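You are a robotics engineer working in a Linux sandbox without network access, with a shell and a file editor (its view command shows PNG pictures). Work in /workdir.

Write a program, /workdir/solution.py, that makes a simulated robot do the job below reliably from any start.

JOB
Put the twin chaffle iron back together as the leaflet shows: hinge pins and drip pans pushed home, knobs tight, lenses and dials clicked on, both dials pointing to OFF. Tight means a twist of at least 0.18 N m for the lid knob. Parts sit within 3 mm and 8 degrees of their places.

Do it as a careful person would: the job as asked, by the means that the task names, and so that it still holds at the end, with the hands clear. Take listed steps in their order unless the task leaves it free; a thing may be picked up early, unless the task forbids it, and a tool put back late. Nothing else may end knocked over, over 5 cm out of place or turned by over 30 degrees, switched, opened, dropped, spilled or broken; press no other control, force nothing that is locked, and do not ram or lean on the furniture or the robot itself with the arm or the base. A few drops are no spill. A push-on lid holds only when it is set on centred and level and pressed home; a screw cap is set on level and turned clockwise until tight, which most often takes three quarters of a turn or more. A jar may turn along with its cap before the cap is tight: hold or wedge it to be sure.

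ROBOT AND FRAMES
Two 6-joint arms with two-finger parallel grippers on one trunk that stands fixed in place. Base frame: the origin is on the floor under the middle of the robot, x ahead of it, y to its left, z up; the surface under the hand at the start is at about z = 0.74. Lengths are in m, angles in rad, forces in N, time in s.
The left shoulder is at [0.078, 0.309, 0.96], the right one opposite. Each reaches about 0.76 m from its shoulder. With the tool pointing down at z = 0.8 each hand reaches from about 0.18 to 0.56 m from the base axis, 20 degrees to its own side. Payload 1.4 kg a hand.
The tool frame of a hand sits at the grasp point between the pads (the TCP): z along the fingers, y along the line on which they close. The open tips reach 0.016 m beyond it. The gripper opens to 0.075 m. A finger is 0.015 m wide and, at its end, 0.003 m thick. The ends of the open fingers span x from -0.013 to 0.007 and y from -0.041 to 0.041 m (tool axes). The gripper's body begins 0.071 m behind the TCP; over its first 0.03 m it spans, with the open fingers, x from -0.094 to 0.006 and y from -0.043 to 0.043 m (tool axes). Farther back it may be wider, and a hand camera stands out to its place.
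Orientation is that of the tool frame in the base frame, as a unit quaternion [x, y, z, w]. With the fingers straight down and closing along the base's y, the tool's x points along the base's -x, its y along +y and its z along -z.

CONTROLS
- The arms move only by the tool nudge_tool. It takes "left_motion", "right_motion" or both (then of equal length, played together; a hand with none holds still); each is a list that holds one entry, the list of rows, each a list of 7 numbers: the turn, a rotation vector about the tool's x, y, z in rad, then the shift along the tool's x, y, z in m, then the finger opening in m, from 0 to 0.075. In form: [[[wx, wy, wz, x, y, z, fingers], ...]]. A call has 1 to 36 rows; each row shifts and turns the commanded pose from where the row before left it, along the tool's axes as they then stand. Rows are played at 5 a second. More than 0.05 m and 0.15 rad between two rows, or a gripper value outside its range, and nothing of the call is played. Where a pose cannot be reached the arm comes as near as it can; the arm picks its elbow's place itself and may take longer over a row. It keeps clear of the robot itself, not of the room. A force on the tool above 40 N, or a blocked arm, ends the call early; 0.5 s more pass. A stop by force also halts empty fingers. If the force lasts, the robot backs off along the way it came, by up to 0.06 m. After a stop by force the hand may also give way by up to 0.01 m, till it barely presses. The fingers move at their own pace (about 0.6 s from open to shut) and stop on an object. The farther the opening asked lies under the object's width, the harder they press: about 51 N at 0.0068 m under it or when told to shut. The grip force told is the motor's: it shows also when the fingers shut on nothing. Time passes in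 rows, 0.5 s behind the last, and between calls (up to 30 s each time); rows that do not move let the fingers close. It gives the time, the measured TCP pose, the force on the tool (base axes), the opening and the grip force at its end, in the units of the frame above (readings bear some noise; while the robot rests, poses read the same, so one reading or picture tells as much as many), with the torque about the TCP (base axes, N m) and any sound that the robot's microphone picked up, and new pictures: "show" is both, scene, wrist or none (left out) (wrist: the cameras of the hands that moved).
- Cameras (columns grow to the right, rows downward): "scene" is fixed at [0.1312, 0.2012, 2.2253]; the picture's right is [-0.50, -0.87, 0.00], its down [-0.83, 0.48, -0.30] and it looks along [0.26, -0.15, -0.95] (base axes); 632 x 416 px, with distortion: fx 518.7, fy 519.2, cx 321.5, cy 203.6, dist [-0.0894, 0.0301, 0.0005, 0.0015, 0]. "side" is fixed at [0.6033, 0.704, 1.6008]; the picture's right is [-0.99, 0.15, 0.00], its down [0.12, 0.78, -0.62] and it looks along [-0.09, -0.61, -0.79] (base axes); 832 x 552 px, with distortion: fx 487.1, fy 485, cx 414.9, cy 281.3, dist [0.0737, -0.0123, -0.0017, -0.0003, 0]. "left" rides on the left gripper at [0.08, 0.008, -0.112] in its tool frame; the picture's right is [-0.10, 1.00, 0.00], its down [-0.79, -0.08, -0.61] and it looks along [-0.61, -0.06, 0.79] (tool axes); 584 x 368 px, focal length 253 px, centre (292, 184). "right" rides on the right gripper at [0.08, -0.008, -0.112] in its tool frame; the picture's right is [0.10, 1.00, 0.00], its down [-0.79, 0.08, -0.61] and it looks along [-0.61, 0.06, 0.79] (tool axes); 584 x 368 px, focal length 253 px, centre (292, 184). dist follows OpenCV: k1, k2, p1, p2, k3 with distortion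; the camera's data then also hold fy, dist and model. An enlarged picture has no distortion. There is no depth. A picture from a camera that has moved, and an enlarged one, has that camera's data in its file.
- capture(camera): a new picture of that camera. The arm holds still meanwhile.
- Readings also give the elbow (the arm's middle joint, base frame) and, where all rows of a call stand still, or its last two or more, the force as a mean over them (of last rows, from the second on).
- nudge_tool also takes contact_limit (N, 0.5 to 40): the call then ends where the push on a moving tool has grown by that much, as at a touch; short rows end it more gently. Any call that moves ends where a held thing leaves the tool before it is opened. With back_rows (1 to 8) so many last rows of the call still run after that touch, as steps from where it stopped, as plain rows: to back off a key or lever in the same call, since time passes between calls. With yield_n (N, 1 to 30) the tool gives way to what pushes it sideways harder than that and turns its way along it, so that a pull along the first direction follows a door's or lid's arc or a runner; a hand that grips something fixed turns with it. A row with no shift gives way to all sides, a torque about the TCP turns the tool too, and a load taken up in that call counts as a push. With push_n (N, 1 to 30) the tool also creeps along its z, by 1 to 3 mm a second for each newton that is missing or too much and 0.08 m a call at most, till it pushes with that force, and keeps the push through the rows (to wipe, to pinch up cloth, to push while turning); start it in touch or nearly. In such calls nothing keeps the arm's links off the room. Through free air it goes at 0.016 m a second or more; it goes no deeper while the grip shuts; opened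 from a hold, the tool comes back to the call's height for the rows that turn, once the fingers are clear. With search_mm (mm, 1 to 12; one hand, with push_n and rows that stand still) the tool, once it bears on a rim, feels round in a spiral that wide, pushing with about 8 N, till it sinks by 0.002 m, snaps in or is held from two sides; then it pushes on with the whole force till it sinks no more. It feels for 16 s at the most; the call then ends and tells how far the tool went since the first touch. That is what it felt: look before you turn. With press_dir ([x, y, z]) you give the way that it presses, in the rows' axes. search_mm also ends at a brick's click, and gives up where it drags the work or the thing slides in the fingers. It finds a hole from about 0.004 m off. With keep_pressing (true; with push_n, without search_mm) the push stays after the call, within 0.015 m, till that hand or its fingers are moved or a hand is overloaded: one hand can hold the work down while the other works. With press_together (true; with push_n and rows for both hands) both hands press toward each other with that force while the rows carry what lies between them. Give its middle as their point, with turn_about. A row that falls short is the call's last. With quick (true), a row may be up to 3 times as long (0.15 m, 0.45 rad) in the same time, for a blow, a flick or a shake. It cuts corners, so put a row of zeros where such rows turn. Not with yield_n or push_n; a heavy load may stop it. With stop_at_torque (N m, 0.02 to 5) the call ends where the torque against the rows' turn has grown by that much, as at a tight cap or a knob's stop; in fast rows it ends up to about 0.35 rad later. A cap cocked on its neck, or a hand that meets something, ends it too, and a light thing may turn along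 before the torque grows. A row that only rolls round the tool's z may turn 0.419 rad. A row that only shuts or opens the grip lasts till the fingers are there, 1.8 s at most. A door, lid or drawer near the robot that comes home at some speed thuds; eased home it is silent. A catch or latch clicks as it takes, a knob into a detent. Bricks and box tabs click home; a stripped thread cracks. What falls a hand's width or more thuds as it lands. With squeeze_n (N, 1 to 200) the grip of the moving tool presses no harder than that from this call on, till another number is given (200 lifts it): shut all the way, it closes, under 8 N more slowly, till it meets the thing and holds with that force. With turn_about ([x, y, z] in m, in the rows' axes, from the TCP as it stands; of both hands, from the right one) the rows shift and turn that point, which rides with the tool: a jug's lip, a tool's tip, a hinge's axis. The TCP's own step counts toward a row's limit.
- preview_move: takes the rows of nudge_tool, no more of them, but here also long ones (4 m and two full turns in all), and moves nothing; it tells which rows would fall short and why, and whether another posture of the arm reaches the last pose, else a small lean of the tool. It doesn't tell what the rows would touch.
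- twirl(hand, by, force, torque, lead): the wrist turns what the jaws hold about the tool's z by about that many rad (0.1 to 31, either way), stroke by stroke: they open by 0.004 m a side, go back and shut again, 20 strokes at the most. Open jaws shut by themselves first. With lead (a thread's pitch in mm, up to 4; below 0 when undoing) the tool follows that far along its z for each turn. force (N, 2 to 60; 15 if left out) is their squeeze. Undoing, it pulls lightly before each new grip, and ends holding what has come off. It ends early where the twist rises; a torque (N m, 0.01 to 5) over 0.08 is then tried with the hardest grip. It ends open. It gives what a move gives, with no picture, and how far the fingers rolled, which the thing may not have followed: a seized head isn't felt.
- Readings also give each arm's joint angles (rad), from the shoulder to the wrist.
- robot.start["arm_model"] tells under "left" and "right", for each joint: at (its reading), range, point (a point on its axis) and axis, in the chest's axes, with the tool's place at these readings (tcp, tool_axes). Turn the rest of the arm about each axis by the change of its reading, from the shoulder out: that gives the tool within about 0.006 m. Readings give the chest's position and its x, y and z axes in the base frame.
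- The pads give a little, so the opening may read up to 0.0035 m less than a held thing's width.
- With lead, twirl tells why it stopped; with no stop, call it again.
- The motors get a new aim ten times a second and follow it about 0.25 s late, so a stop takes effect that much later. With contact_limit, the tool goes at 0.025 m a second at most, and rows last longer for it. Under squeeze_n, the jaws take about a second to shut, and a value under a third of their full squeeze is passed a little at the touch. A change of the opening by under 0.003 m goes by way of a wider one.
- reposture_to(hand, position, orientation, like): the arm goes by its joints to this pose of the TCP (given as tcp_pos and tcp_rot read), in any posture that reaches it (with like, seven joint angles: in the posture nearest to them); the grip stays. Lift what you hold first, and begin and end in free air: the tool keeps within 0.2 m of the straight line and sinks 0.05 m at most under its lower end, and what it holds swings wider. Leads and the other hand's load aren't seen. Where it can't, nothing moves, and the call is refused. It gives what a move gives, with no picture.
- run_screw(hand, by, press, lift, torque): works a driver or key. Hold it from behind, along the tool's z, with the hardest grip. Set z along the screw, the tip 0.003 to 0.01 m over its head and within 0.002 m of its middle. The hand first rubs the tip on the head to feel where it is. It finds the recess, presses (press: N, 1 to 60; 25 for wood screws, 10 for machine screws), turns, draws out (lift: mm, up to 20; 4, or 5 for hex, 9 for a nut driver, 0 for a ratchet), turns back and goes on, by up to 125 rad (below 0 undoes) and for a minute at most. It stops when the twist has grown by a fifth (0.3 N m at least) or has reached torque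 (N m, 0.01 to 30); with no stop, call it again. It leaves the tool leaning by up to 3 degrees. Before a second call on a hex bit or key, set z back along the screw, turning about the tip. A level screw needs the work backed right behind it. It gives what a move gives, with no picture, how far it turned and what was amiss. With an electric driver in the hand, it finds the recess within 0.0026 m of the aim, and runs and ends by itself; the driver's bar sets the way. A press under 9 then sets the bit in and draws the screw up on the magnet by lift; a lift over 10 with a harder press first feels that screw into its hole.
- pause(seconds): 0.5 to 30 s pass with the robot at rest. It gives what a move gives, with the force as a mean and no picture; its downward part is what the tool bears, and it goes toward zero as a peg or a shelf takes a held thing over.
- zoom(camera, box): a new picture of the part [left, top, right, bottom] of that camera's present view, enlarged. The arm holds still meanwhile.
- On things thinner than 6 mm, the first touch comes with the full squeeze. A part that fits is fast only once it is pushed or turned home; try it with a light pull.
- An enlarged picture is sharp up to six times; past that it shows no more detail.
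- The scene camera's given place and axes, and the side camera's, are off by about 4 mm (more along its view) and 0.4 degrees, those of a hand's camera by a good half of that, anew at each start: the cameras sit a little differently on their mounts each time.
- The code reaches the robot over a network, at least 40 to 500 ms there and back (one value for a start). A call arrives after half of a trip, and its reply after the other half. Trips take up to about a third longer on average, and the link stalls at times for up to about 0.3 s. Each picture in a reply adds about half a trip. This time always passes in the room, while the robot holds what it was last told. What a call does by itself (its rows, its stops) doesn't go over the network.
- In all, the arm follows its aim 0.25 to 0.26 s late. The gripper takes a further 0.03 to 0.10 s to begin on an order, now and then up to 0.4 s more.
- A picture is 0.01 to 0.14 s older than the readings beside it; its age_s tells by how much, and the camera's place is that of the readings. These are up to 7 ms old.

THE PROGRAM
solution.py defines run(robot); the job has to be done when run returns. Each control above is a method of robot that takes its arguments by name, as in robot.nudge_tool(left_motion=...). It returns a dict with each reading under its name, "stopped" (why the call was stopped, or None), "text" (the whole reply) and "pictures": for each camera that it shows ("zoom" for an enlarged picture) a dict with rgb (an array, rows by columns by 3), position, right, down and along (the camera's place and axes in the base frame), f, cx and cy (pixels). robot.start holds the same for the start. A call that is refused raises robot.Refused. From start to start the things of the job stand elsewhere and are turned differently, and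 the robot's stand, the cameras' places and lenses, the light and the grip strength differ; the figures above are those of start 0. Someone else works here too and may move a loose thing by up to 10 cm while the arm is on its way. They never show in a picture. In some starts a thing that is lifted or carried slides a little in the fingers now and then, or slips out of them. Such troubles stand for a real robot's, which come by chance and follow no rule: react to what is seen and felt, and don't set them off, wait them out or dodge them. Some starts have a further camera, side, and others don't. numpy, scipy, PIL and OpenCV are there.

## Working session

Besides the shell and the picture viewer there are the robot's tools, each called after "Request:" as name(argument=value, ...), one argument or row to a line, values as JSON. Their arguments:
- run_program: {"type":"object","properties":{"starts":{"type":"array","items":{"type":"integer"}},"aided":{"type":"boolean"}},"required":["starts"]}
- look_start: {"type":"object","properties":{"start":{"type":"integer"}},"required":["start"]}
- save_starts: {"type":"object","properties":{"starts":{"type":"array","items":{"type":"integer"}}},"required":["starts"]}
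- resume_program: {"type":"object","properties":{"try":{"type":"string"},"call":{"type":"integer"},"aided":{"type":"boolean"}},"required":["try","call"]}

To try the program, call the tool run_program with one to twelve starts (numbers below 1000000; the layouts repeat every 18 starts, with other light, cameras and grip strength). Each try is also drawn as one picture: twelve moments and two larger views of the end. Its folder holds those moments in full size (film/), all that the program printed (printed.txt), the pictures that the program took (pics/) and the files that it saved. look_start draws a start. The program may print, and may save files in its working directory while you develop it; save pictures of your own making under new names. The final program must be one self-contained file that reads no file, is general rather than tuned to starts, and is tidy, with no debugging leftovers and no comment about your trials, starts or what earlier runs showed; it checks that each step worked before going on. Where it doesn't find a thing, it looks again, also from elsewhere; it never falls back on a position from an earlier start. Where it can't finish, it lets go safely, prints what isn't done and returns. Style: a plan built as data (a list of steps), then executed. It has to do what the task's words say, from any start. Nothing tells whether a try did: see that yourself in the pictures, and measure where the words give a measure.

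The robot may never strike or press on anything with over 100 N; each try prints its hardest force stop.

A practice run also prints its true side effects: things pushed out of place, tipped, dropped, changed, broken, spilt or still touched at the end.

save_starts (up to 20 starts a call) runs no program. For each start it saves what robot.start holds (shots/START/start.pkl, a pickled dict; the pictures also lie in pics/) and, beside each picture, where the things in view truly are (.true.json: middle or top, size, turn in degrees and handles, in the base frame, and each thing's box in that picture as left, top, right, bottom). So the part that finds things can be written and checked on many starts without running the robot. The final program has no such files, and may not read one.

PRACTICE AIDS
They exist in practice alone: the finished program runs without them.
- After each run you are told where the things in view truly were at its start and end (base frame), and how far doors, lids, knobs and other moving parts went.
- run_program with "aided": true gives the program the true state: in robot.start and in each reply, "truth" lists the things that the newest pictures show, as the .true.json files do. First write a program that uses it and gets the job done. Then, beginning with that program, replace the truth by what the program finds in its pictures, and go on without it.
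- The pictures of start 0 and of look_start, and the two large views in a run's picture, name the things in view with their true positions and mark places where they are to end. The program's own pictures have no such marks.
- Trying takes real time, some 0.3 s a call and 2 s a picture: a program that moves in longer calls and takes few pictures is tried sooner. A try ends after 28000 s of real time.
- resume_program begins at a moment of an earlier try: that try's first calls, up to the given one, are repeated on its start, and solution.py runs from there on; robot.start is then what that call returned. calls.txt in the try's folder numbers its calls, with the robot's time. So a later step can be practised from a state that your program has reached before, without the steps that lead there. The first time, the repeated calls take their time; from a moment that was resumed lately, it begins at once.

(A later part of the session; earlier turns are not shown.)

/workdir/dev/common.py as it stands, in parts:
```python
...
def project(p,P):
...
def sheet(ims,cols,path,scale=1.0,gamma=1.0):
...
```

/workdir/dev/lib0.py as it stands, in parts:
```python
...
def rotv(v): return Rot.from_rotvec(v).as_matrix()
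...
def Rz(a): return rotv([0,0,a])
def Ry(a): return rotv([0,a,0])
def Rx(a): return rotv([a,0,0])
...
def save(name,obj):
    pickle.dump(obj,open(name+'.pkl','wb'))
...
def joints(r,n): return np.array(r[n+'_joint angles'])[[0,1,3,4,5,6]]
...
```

View /tmp/a.png

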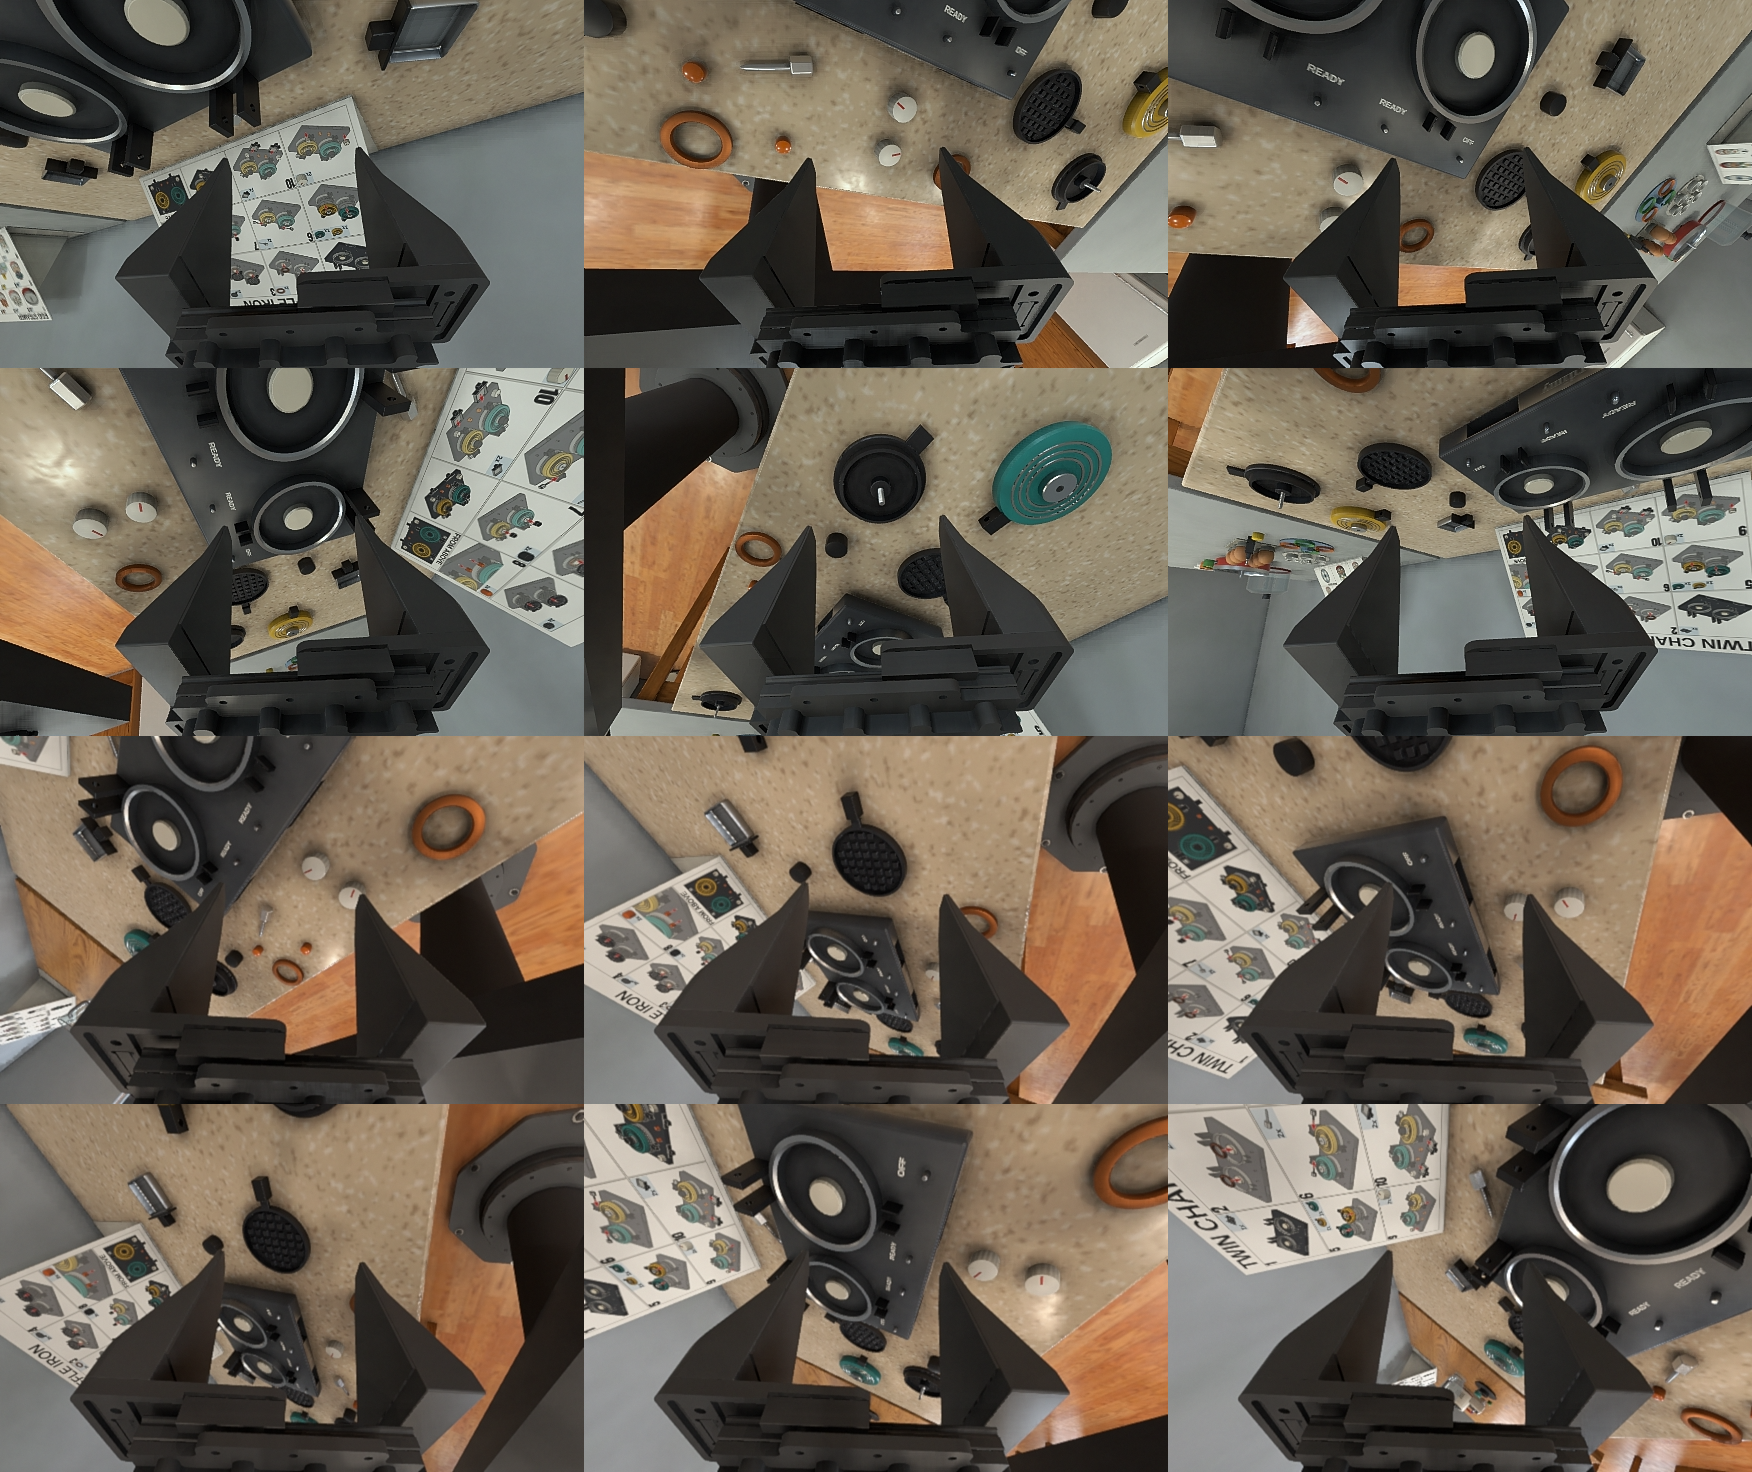

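```bash
cd /workdir/dev; cat > loc0.py <<'EOF'
from common import *
from lib0 import *
from scipy.optimize import least_squares
RES=0.001; X1,Y1=0.95,0.70; NX,NY=800,1450
def grid(res=RES):
    xs=X1-(np.arange(NX)+0.5)*res; ys=Y1-(np.arange(NY)+0.5)*res
    X,Y=np.meshgrid(xs,ys,indexing='ij'); return X,Y
GX,GY=grid()
def rect(p,z=0.74,G=None,img=None,off=0.5):
    X,Y=G if G else (GX,GY)
    P=np.stack([X,Y,np.full_like(X,z)],-1)
    uv=project(p,P).astype(np.float32)-off
    dep=(P-p['position'])@p['along']
    H,W=p['rgb'].shape[:2]
    m=(uv[...,0]>0)&(uv[...,0]<W-1)&(uv[...,1]>0)&(uv[...,1]<H-1)&(dep>0.02)
    return cv2.remap(p['rgb'] if img is None else img,uv[...,0],uv[...,1],cv2.INTER_LINEAR),m,uv
def mosaic(pics):
    acc=np.zeros((NX,NY,3)); wt=np.zeros((NX,NY))
    for p in pics:
        im,m,_=rect(p); w=cv2.distanceTransform(m.astype(np.uint8),cv2.DIST_L2,3)
        acc+=im*w[...,None]; wt+=w
    return (acc/np.maximum(wt,1e-6)[...,None]).astype(np.uint8)
def band(im,m):
    g=np.log(im.astype(np.float32).sum(-1)+30); m=m.astype(np.float32)
    b=lambda s: cv2.GaussianBlur(g*m,(0,0),s)/(cv2.GaussianBlur(m,(0,0),s)+1e-4)
    return np.clip((b(1.0)-b(4))*m,-0.08,0.08)
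def tablemask(im):
    f=cv2.GaussianBlur(im,(0,0),1).astype(np.float32)+1
    r=f[...,0]/f[...,1]; b=f[...,2]/f[...,1]
    return (r>0.98)&(r<1.4)&(b<0.93)&(b>0.55)&(f[...,1]>55)
def camof(p,x):
    q=dict(p); R=rotv(x[3:])
    q['position']=p['position']+x[:3]
    for k in ('right','down','along'): q[k]=R@p[k]
    return q
def localize(p,M,Mm,verbose=False):
    q=p; x=np.zeros(6)
    for it,(S,h) in enumerate([(36,18),(8,14),(3,12)]):
        im,m,uv=rect(q)
        d=np.hypot(GX-q['position'][0],GY-q['position'][1]); hh=q['position'][2]-0.74
        m&=tablemask(im)&(d<3.0*hh)&(d<0.4)
        m=cv2.erode(m.astype(np.uint8),np.ones((5,5),np.uint8))>0
        B=band(im,m)
        cov=cv2.blur(m.astype(np.float32),(2*h+1,2*h+1))
        P=[];U=[];C=[]
        for i in range(S+h,NX-S-h-1,h):
            for j in range(S+h,NY-S-h-1,h):
                if cov[i,j]<0.8: continue
                r=cv2.matchTemplate(M[i-h-S:i+h+S+1,j-h-S:j+h+S+1],B[i-h:i+h+1,j-h:j+h+1],cv2.TM_CCOEFF_NORMED)
                _,c,_,(a,b)=cv2.minMaxLoc(r)
                if c<(0.3 if it==0 else 0.5) or min(a,b)==0 or max(a,b)==2*S: continue
                db=0.5*(r[b-1,a]-r[b+1,a])/(r[b-1,a]-2*c+r[b+1,a]-1e-9); da=0.5*(r[b,a-1]-r[b,a+1])/(r[b,a-1]-2*c+r[b,a+1]-1e-9)
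                P.append([GX[i,j]-(b+db-S)*RES,GY[i,j]-(a+da-S)*RES,0.74]); U.append(uv[i,j]+0.5); C.append(c)
        if len(P)<8: return None
        P=np.array(P);U=np.array(U,float)
        ray=np.c_[(U[:,0]-p['cx'])/p['f'],(U[:,1]-p['cy'])/p['f'],np.ones(len(U))]@np.array([p['right'],p['down'],p['along']])
        def res(x,k=slice(None)):
            r=ray[k]@rotv(x[3:]).T; o=p['position']+x[:3]
            return ((o+r*((0.74-o[2])/r[:,2:]))-P[k])[:,:2]*1e3
        if it==0:
            A=res(x)+P[:,:2]*1e3
            Hm,inl=cv2.findHomography(A,P[:,:2]*1e3,cv2.RANSAC,2.5)
            if Hm is None: return None
            k=inl.ravel()>0
        else: k=np.linalg.norm(res(x),axis=1)<S
        if k.sum()<6: return None
        sol=least_squares(lambda x:np.r_[res(x,k).ravel(),x[:3]*20,x[3:]*2],x,loss='soft_l1',f_scale=0.4,x_scale=[1e-3]*3+[1e-2]*3); x=sol.x
        e=np.linalg.norm(res(x),axis=1); q=camof(p,x)
        if verbose: print(it,len(P),k.sum(),np.median(e[k]),np.median(C))
    sd=np.sqrt(np.diag(np.linalg.inv(sol.jac.T@sol.jac)))*np.median(e[k])
    return x,int((e<1).sum()),np.median(e[k]),sd
if __name__=='__main__':
  for run in ('004_start0','004_start4'):
    D=pickle.load(open(f'../runs/{run}/D.pkl','rb'))
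    Mi=mosaic(D['mosaic']); Image.fromarray(Mi).save(f'/tmp/mos_{run}.png')
    Mm=cv2.erode(tablemask(Mi).astype(np.uint8),np.ones((5,5),np.uint8))>0; M=band(Mi,Mm)
    out=[]
    for n,p,R,r in D['poses']:
        t0=time.time(); o=localize(r['pictures'][n],M,Mm)
        out.append(o)
        if run=='004_start0':
          if o is None: print(n,None)
          else: print(n,joints(r,n).round(1),(o[0][:3]*1e3).round(1),np.degrees(o[0][3:]).round(1),o[1],o[2].round(2),(o[3][:3].max()*1e3).round(2),np.degrees(o[3][3:].max()).round(2),round(time.time()-t0,2))
    pickle.dump(out,open(f'/tmp/loc_{run}.pkl','wb'))
EOF
python3 loc0.py
```

```text
left [ 0.4  0.8  1.   0.7  1.6 -0. ] [-7.4  3.4 -3. ] [-1.6  0.4 -1.9] 281 0.07 0.03 0.0 1.38
left [ 0.8  0.2  1.9  0.7  1.6 -1.8] [-2.1 -5.1 -7.4] [-1.   1.7 -1.1] 357 0.17 0.06 0.01 1.78
left [ 0.8  0.7  1.3  0.7  1.6 -1.6] [-1.  -4.5 -7.7] [-0.9  1.4 -1.8] 372 0.14 0.05 0.01 1.55
left [ 0.6  0.8  1.   1.   1.6 -0.9] [-2.8 -1.8 -7.5] [-1.7  1.2 -1.6] 243 0.19 0.08 0.01 1.49
left [-0.   0.1  2.   1.   1.6 -0.9] [-8.8 -3.4 -6.8] [-3.4 -0.8 -0.6] 460 0.11 0.02 0.0 1.71
left [0.9 0.4 1.7 0.4 1.8 0.3] [-5.3  0.8 -5.6] [-0.1  1.  -2.1] 207 0.1 0.05 0.01 1.23
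left [0.8 0.6 1.4 0.5 1.3 0.5] [-6.   1.9 -5.3] [-0.8  0.4 -1.9] 204 0.1 0.05 0.01 1.31
left [ 0.2  0.3  1.7  1.1  1.6 -0.4] [-9.  -3.1 -5. ] [-3.2 -0.  -0.4] 508 0.1 0.02 0.0 1.73
left [ 0.4  0.9  1.   0.8  1.6 -1.4] [-2.3  2.4 -6.4] [-1.9  0.9 -1.6] 277 0.16 0.05 0.01 1.3
left [-0.2  0.6  1.4  0.5  1.7  1.2] [-16.4  -4.9   3.2] [-1.9 -0.7 -2. ] 504 0.08 0.02 0.0 1.54
left [ 0.1 -0.2  2.4  0.5  1.3 -0.2] [-9.  -3.4 -3.4] [-2.2 -0.8 -1.2] 373 0.12 0.03 0.0 1.59
left [0.1 0.8 1.  1.  1.7 1.4] [-13.9  -3.3   3.9] [-2.2 -0.1 -1.6] 726 0.1 0.02 0.0 1.76
left [-0.2  0.7  1.2  1.1  1.4 -0.3] [-11.2  -1.4  -3.3] [-2.9 -1.4 -1. ] 510 0.09 0.02 0.0 1.5
left [ 0.   0.9  0.8  1.   1.6 -1.6] [-6.4  3.  -5.9] [-2.6 -0.1 -1.5] 628 0.1 0.02 0.0 1.64
left [ 0.1  0.5  1.6  0.8  1.5 -1.8] [-6.4 -0.  -5.5] [-2.8  0.1 -0.8] 440 0.17 0.03 0.01 1.72
left [-0.5  0.   2.1  0.6  1.5  0.2] [-13.4  -6.   -1.1] [-2.  -2.2 -1.7] 345 0.06 0.02 0.0 1.27
left [ 0.9  0.2  2.1  0.3  1.6 -0.3] [-3.3 -1.1 -5.7] [-0.6  1.1 -2. ] 190 0.15 0.09 0.01 1.16
left [-0.   0.7  1.4  0.5  1.6  1. ] [-15.4  -1.5   2.3] [-1.6 -0.5 -2. ] 575 0.06 0.01 0.0 1.64
left [-0.4 -0.1  2.3  0.6  1.6 -0.4] [-10.3  -4.4  -4.9] [-2.5 -2.  -1.6] 437 0.08 0.02 0.0 1.39
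left [-0.3  0.9  1.1  0.6  1.1  1.2] [-18.    2.    4.6] [-1.6 -1.7 -1.3] 654 0.07 0.01 0.0 1.5
left [0.7 0.5 1.6 0.6 1.4 1.5] [-8.6 -0.3 -0.5] [-1.1  0.8 -1.3] 377 0.14 0.04 0.01 1.54
left [0.4 0.2 2.  0.7 1.5 1.7] [-11.   -5.4   3.8] [-2.1  0.4 -0.9] 287 0.16 0.06 0.01 1.37
left [ 0.8  0.3  1.9  1.   1.6 -1.8] [-4.  -3.5 -8.4] [-2.   1.8  0.1] 281 0.15 0.08 0.02 1.46
left [ 0.8  0.8  1.   0.6  1.5 -0.7] [-1.  -1.1 -7.2] [-0.4  0.7 -2.3] 306 0.08 0.04 0.0 1.26
right [ 0.7  0.1  2.1  0.6  1.7 -1.4] [ -0.3  -9.1 -13. ] [0.5 2.3 0.9] 265 0.19 0.13 0.02 1.34
right [-0.  -0.3  2.4  0.6  1.6 -1.2] [  2.4  -7.2 -11.5] [2.4 1.  1.4] 424 0.11 0.03 0.01 1.59
right [ 0.6  0.1  2.1  0.6  1.7 -0.6] [  2.  -11.3  -9.5] [1.2 2.5 0.9] 288 0.16 0.05 0.01 1.25
right [-0.  -0.5  2.5  0.6  1.6 -1.3] [  2.9  -6.8 -12. ] [2.4 0.9 1.4] 446 0.12 0.04 0.01 1.33
right [ 0.5  0.3  1.9  0.4  1.6 -1. ] [  2.  -10.1 -11. ] [1.1 2.3 1.3] 168 0.21 0.1 0.02 1.31
right [ 0.4  0.6  1.5  0.3  1.5 -1.2] [  2.8  -7.5 -10.5] [0.5 1.9 1.9] 123 0.2 0.21 0.02 1.08
right [-0.6  0.4  1.6  1.2  1.6  0.9] [ -3.2 -13.4   0.3] [ 3.8 -1.3 -0.1] 483 0.12 0.04 0.01 1.37
right [ 0.5  0.4  1.7  0.7  1.5 -1.1] [ -0.2 -10.3 -11.6] [1.2 2.3 0.7] 181 0.29 0.13 0.02 1.25
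right [ 0.2  1.   0.7  1.4  1.5 -1.9] [ -5.  -10.8 -14.3] [2.7 1.5 0.2] 437 0.15 0.03 0.01 1.56
right [ 0.5  0.7  1.1  1.3  1.5 -1.5] [ -3.1 -10.9 -14.3] [1.7 2.4 0.2] 296 0.26 0.08 0.01 1.33
right [-0.2  0.7  1.2  1.3  1.6  1.4] [ -4.1 -15.1  -0.2] [3.5 0.5 0.1] 705 0.17 0.03 0.01 1.74
right [ 0.8  0.8  1.   1.4  1.6 -1. ] [ -0.8 -12.8 -13.5] [ 0.9  2.7 -0.3] 281 0.2 0.07 0.01 1.57
right [0.3 0.4 1.7 0.7 1.7 0. ] [  1.1 -12.6  -4.6] [2.  2.3 1.1] 331 0.14 0.03 0.01 1.38
right [-0.3  0.7  1.3  0.5  1.6  1.7] [ -7.1 -14.7  -4.4] [2.6 0.7 1.9] 528 0.14 0.04 0.01 1.52
right [ 0.5  0.2  1.9  0.9  1.6 -0.5] [ -0.3 -11.   -8.3] [ 1.8  2.2 -0. ] 347 0.17 0.05 0.01 1.34
right [-0.5  0.4  1.7  0.9  1.6  0.8] [ -3.5 -12.8   0.6] [ 3.8 -0.8  0.3] 476 0.14 0.04 0.01 1.5
right [-0.1  0.   2.   1.1  1.6 -0.1] [ -0.4 -10.8  -5.7] [ 3.3  0.8 -0.2] 682 0.17 0.03 0.0 1.82
right [-0.2  0.6  1.4  1.1  1.6  0.9] [ -3.4 -15.1   0.2] [3.6 0.3 0.3] 606 0.18 0.03 0.01 1.66
right [0.8 0.6 1.6 0.2 1.7 0. ] [  4.6 -14.6  -6.4] [-0.5  2.2  1.9] 131 0.18 0.1 0.02 1.14
right [ 0.5  0.5  1.6  0.7  1.3 -0.8] [-0.2 -8.4 -8.8] [1.2 2.  1.1] 164 0.26 0.14 0.02 1.19
right [-0.1  0.8  0.9  0.8  1.7 -0.1] [  0.1 -13.8  -3.8] [2.6 1.5 1.7] 528 0.11 0.03 0.0 1.49
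right [ 0.3  0.2  1.8  1.   1.6 -0.7] [ -0.6 -11.4 -10. ] [2.4 1.9 0.1] 475 0.16 0.04 0.01 1.6
right [ 0.1  0.5  1.5  0.4  1.5 -0.3] [  1.3 -12.1  -4.9] [1.9 1.6 1.9] 322 0.1 0.04 0.01 1.26
right [ 0.6  0.7  1.1  1.4  1.6 -0.3] [  0.4 -11.4  -9.3] [ 1.5  2.5 -0.3] 310 0.17 0.05 0.01 1.38
```

```bash
cd /workdir/dev; cat > fit0.py <<'EOF'
from common import *
from lib0 import *
from scipy.optimize import least_squares
def chain(side,q):
    sg=1 if side=='left' else -1; P=[];X=[]
    p=np.array([0.06,0.3*sg,0.96]); P.append(p); X.append([0,0,-sg])
    A=Rz(-sg*q[0]); p=p+A@[0.02,0,0]; P.append(p); X.append(A[:,1])
    A=A@Ry(q[1]); p=p+A@[0,0,0.264]; P.append(p); X.append(A[:,1])
    A=A@Ry(q[2]); p=p+A@[-0.06,0,0.245]; P.append(p); X.append(A[:,1])
    A=A@Ry(q[3]); p=p+A@[0,0,0.074]; P.append(p); X.append(-sg*A[:,0])
    A=A@Rx(-sg*(q[4]-np.pi/2)); P.append(p); X.append(-sg*A[:,2]); A=A@Rz(-sg*q[5])
    return np.array(P),np.array(X,float),p+A@[0.044,0,0.1663],A
def grav(side,q):
    P,X,p,A=chain(side,q)
    coms=[((P[1]+P[2])/2,1.3,1),((P[2]+P[3])/2,1.0,2),((P[3]+P[4])/2,0.45,3),(P[4]+A[:,2]*0.02,0.4,4),(P[4]+A[:,2]*0.08+A[:,0]*0.005,0.65,5)]
    t=np.zeros(6)
    for c,m,k in coms:
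        for j in range(k+1): t[j]+=np.cross(c-P[j],[0,0,-9.81*m])@X[j]
    return t
for run in ('004_start0','004_start4'):
    D=pickle.load(open(f'../runs/{run}/D.pkl','rb')); out=pickle.load(open(f'/tmp/loc_{run}.pkl','rb'))
    for side in ('left','right'):
        rows=[]; prev=None
        for (n,p,R,r),o in zip(D['poses'],out):
            if n!=side: continue
            q=joints(r,n); dq=np.zeros(6) if prev is None else np.sign(q-prev); prev=q
            if o is None: continue
            pic=r['pictures'][n]; P,X,pt,A=chain(n,q)
            c=pic['position']; J=np.vstack([np.cross(X,c-P).T,X.T])
            sk=lambda v:np.array([[0,-v[2],v[1]],[v[2],0,-v[0]],[-v[1],v[0],0]])
            M=np.zeros((6,6)); M[:3,:3]=A; M[3:,3:]=A
            B=np.eye(6); B[:3,3:]=-sk(c-[0.5,0,0.74])
            g=grav(n,q)
            rows.append(dict(off=J,grav=(J*g)[:,1:5],sgn=(J*np.sign(g))[:,4:],mount=M,base=B,back=J*dq,q=(J*(q-[0,.4,1.6,.7,1.57,0])),y=o[0]))
        W=np.array([1e3]*3+[200]*3)
        for keys in (['off','mount','base'],['off','mount','base','grav'],['off','mount','base','grav','back'],['off','mount','base','grav','sgn'],['off','mount','base','grav','q'],['off','mount','base','grav','back','q','sgn']):
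            A=np.vstack([np.hstack([r[k] for k in keys])*W[:,None] for r in rows]); y=np.concatenate([r['y']*W for r in rows])
            pri=np.concatenate([{'off':[0.03]*6,'mount':[0.002]*3+[0.004]*3,'base':[0.005]*3+[0.005]*3,'grav':[0.01]*4,'back':[0.01]*6,'q':[0.02]*6,'sgn':[0.01]*2}[k] for k in keys])
            x=np.linalg.lstsq(np.vstack([A,np.diag(0.4/pri)]),np.r_[y,np.zeros(len(pri))],rcond=None)[0]
            e=(y-A@x).reshape(-1,6)/W
            print(run,side,keys[3:],'rms mm',(e[:,:3].std(0)*1e3).round(2),'deg',np.degrees(e[:,3:].std(0)).round(2))
        i=0
        for k in keys:
            m=rows[0][k].shape[1]; print('    ',k,(x[i:i+m]*1e3).round(1)); i+=m
EOF
python3 fit0.py
```

```text
004_start0 left [] rms mm [0.75 0.8  0.51] deg [0.11 0.16 0.17]
004_start0 left ['grav'] rms mm [0.69 0.8  0.41] deg [0.08 0.06 0.16]
004_start0 left ['grav', 'back'] rms mm [0.38 0.32 0.37] deg [0.08 0.05 0.05]
004_start0 left ['grav', 'sgn'] rms mm [0.68 0.81 0.4 ] deg [0.07 0.05 0.15]
004_start0 left ['grav', 'q'] rms mm [0.46 0.79 0.31] deg [0.07 0.05 0.13]
004_start0 left ['grav', 'back', 'q', 'sgn'] rms mm [0.22 0.31 0.28] deg [0.06 0.04 0.05]
     off [-18.8  11.5  -1.   -4.  -62.2 -25.1]
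     mount [ 1.8  0.6 -0.7  1.4 -4.   0.2]
     base [ -2.6  -4.9   4.3   6.2 -20.9   3.4]
     grav [-0.3  2.1 -3.2  1.1]
     back [-2.3 -0.6 -0.2 -0.5 -1.  -0.7]
     q [ -0.5   1.6  -7.4 -10.8  -2.3  -0.3]
     sgn [0.7 0.1]
004_start0 right [] rms mm [0.63 0.77 0.63] deg [0.12 0.18 0.16]
004_start0 right ['grav'] rms mm [0.58 0.66 0.49] deg [0.09 0.1  0.15]
004_start0 right ['grav', 'back'] rms mm [0.38 0.41 0.43] deg [0.07 0.07 0.06]
004_start0 right ['grav', 'sgn'] rms mm [0.55 0.66 0.48] deg [0.09 0.1  0.15]
004_start0 right ['grav', 'q'] rms mm [0.37 0.63 0.42] deg [0.08 0.08 0.11]
004_start0 right ['grav', 'back', 'q', 'sgn'] rms mm [0.29 0.42 0.41] deg [0.06 0.08 0.06]
     off [-17.8  -6.7   7.9  27.1 -57.6 -12. ]
     mount [-3.4 -0.1  4.4 -0.5  2.1 -0.1]
     base [  1.9  -9.4   0.2  -2.5 -15.2   4.2]
     grav [ 1.7 -1.8  4.9  1. ]
     back [-2.2 -1.  -0.7  0.1 -0.8 -0.8]
     q [-1.5 -7.6 -2.2 -4.1 -4.9  0. ]
     sgn [-0.1  0.5]
004_start4 left [] rms mm [0.97 2.04 1.66] deg [0.58 0.23 0.21]
004_start4 left ['grav'] rms mm [0.89 2.07 1.69] deg [0.56 0.2  0.2 ]
004_start4 left ['grav', 'back'] rms mm [0.63 1.7  1.69] deg [0.54 0.21 0.1 ]
004_start4 left ['grav', 'sgn'] rms mm [0.85 2.1  1.68] deg [0.55 0.21 0.19]
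004_start4 left ['grav', 'q'] rms mm [0.85 2.07 1.66] deg [0.54 0.21 0.17]
004_start4 left ['grav', 'back', 'q', 'sgn'] rms mm [0.67 1.68 1.65] deg [0.51 0.24 0.09]
     off [ -4.8  20.8 -25.5  18.7  -8.4 -49.4]
     mount [-1.1 -0.2 -4.8 -5.3  1.1  0.9]
     base [ 28.3   3.6   2.7   4.8 -13.6  -9.9]
     grav [-2.2 10.5  6.2 -1.5]
     back [-3.  -4.2 -4.1 -1.2 -1.6 -2.3]
     q [ 1.2 16.9  2.3 25.  -4.7  1.8]
     sgn [-0.   1.8]
004_start4 right [] rms mm [0.91 1.05 0.78] deg [0.12 0.15 0.11]
004_start4 right ['grav'] rms mm [0.93 0.91 0.58] deg [0.08 0.1  0.11]
004_start4 right ['grav', 'back'] rms mm [0.74 0.75 0.47] deg [0.05 0.09 0.08]
004_start4 right ['grav', 'sgn'] rms mm [0.92 0.92 0.58] deg [0.08 0.11 0.11]
004_start4 right ['grav', 'q'] rms mm [0.3  0.62 0.44] deg [0.07 0.07 0.13]
004_start4 right ['grav', 'back', 'q', 'sgn'] rms mm [0.28 0.53 0.41] deg [0.05 0.07 0.09]
     off [  0.2  -9.    8.8 -23.2  19.2  31.4]
     mount [-1.7  2.  -2.4 -1.4 -1.4 -0.6]
     base [ 8.1 10.6 -0.5  2.1 -5.6 -2.2]
     grav [ 0.4 -0.6 -3.7 -1.7]
     back [-1.6 -0.7 -0.3 -0.2 -1.1 -0.3]
     q [ -3.3  -8.4 -12.6 -14.9  -9.    0.2]
     sgn [-0.2  0.1]
```

```bash
cd /workdir/dev; python3 -c "
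from common import *
D=pickle.load(open('../runs/004_start4/D.pkl','rb'))
ims=[p['rgb'] for p in D['side']]
print(len(ims),D['side'][0]['position'])
sheet(ims[:4],2,'/tmp/a.png',1.0,0.6)
sheet([ims[i][75:475,166:666] for i in (5,6,7,8,9,11,12,13,14,15,16,17)],4,'/tmp/b.png',1.0,0.6)
"
```

```text
19 [ 0.2868 -0.7457  1.5904]
```

View /tmp/a.png

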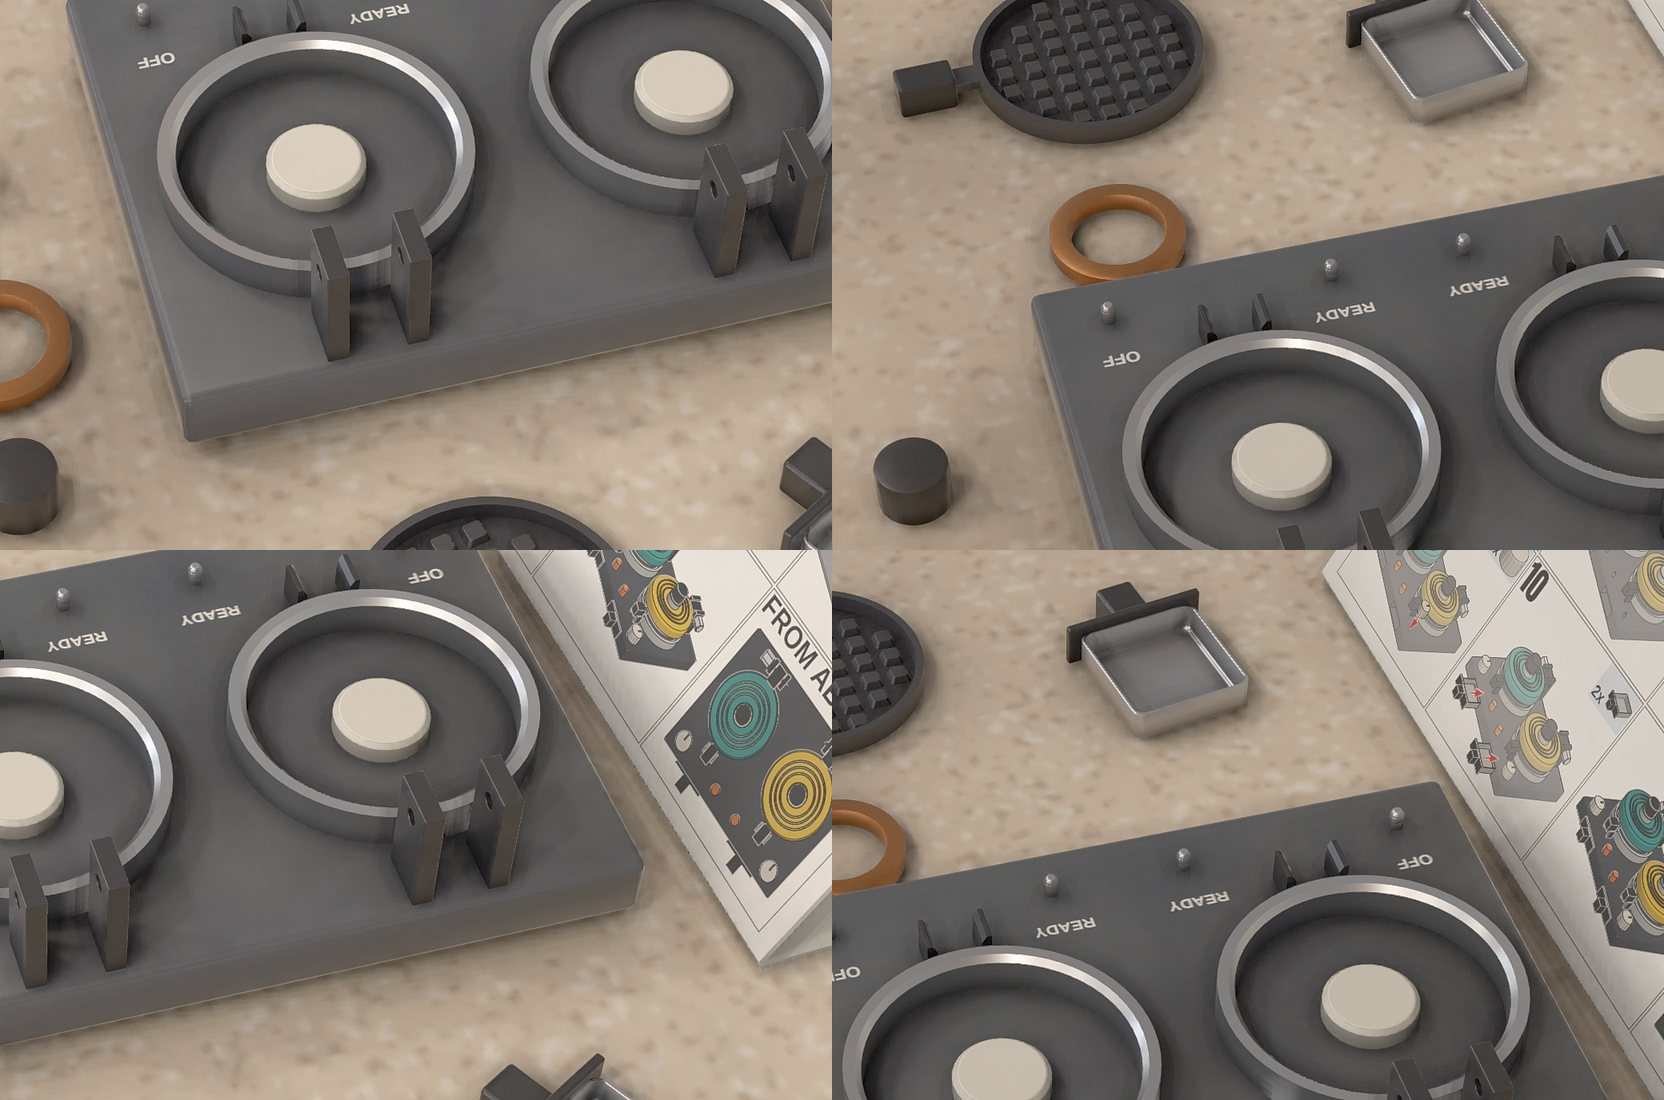

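View /tmp/b.png

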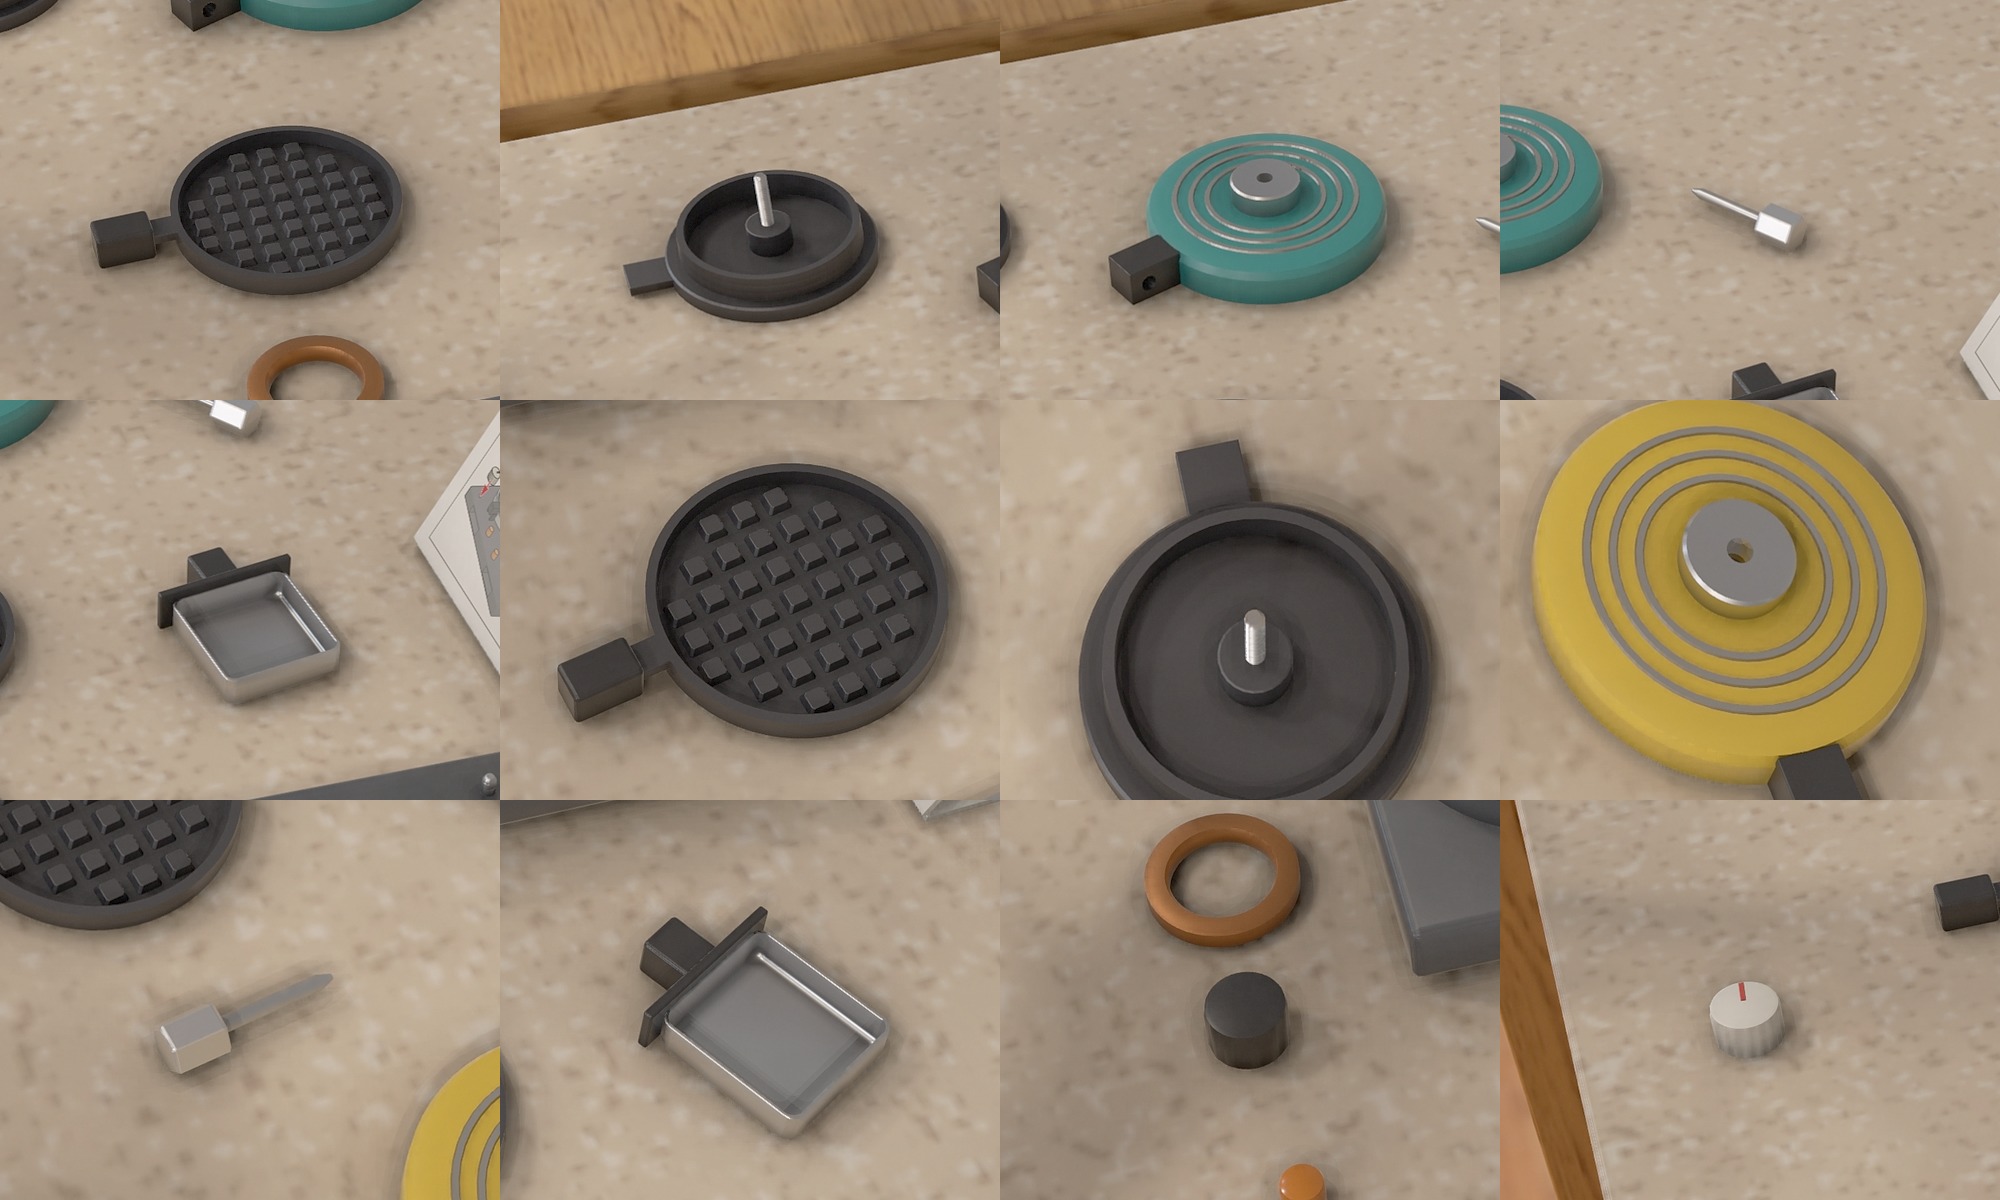

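```bash
cd /workdir/dev; cat > meas.py <<'EOF'
from common import *
from lib0 import *
def planeview(pics,O,ex,ey,xr,yr,res,gamma=0.55,step=10):
    xs=np.arange(xr[0],xr[1],res); ys=np.arange(yr[1],yr[0],-res)
    X,Y=np.meshgrid(xs,ys); P=O+X[...,None]*1e-3*ex+Y[...,None]*1e-3*ey
    out=np.zeros(X.shape+(3,),np.uint8)
    for p in pics:
        uv=project(p,P).astype(np.float32)-0.5; H,W=p['rgb'].shape[:2]
        m=(uv[...,0]>1)&(uv[...,0]<W-2)&(uv[...,1]>1)&(uv[...,1]<H-2)
        out[m]=cv2.remap(p['rgb'],uv[...,0],uv[...,1],cv2.INTER_CUBIC)[m]
    out=(255*(out/255.)**gamma).astype(np.uint8); o=out.copy()
    for x in range(int(np.ceil(xr[0]/step))*step,xr[1],step):
        u=int(round((x-xr[0])/res)); cv2.line(o,(u,0),(u,o.shape[0]),(0,255,0),1)
    for y in range(int(np.ceil(yr[0]/step))*step,yr[1],step):
        v=int(round((yr[1]-y)/res)); cv2.line(o,(0,v),(o.shape[1],v),(0,255,0),1)
    out=cv2.addWeighted(out,0.85,o,0.15,0)
    for x in range(int(np.ceil(xr[0]/step/2))*step*2,xr[1],step*2): cv2.putText(out,str(x),(int((x-xr[0])/res)-8,12),0,0.4,(0,0,255),1)
    for y in range(int(np.ceil(yr[0]/step/2))*step*2,yr[1],step*2): cv2.putText(out,str(y),(0,int((yr[1]-y)/res)+4),0,0.4,(0,0,255),1)
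    return out
if __name__=='__main__':
    D=pickle.load(open('../runs/004_start4/D.pkl','rb'))
    print(D['scene']['position'])
    t=D['truth'][0]; y=np.radians(t['yaw']); O=np.array(t['centre']); O[2]=0.762
    im=planeview(D['szoom'],O,Rz(y)[:,0],Rz(y)[:,1],(-170,170),(-130,130),0.25)
    Image.fromarray(im).save('/tmp/a.png')
EOF
python3 meas.py
```

```text
[ 0.5541 -0.1018  1.9203]
```

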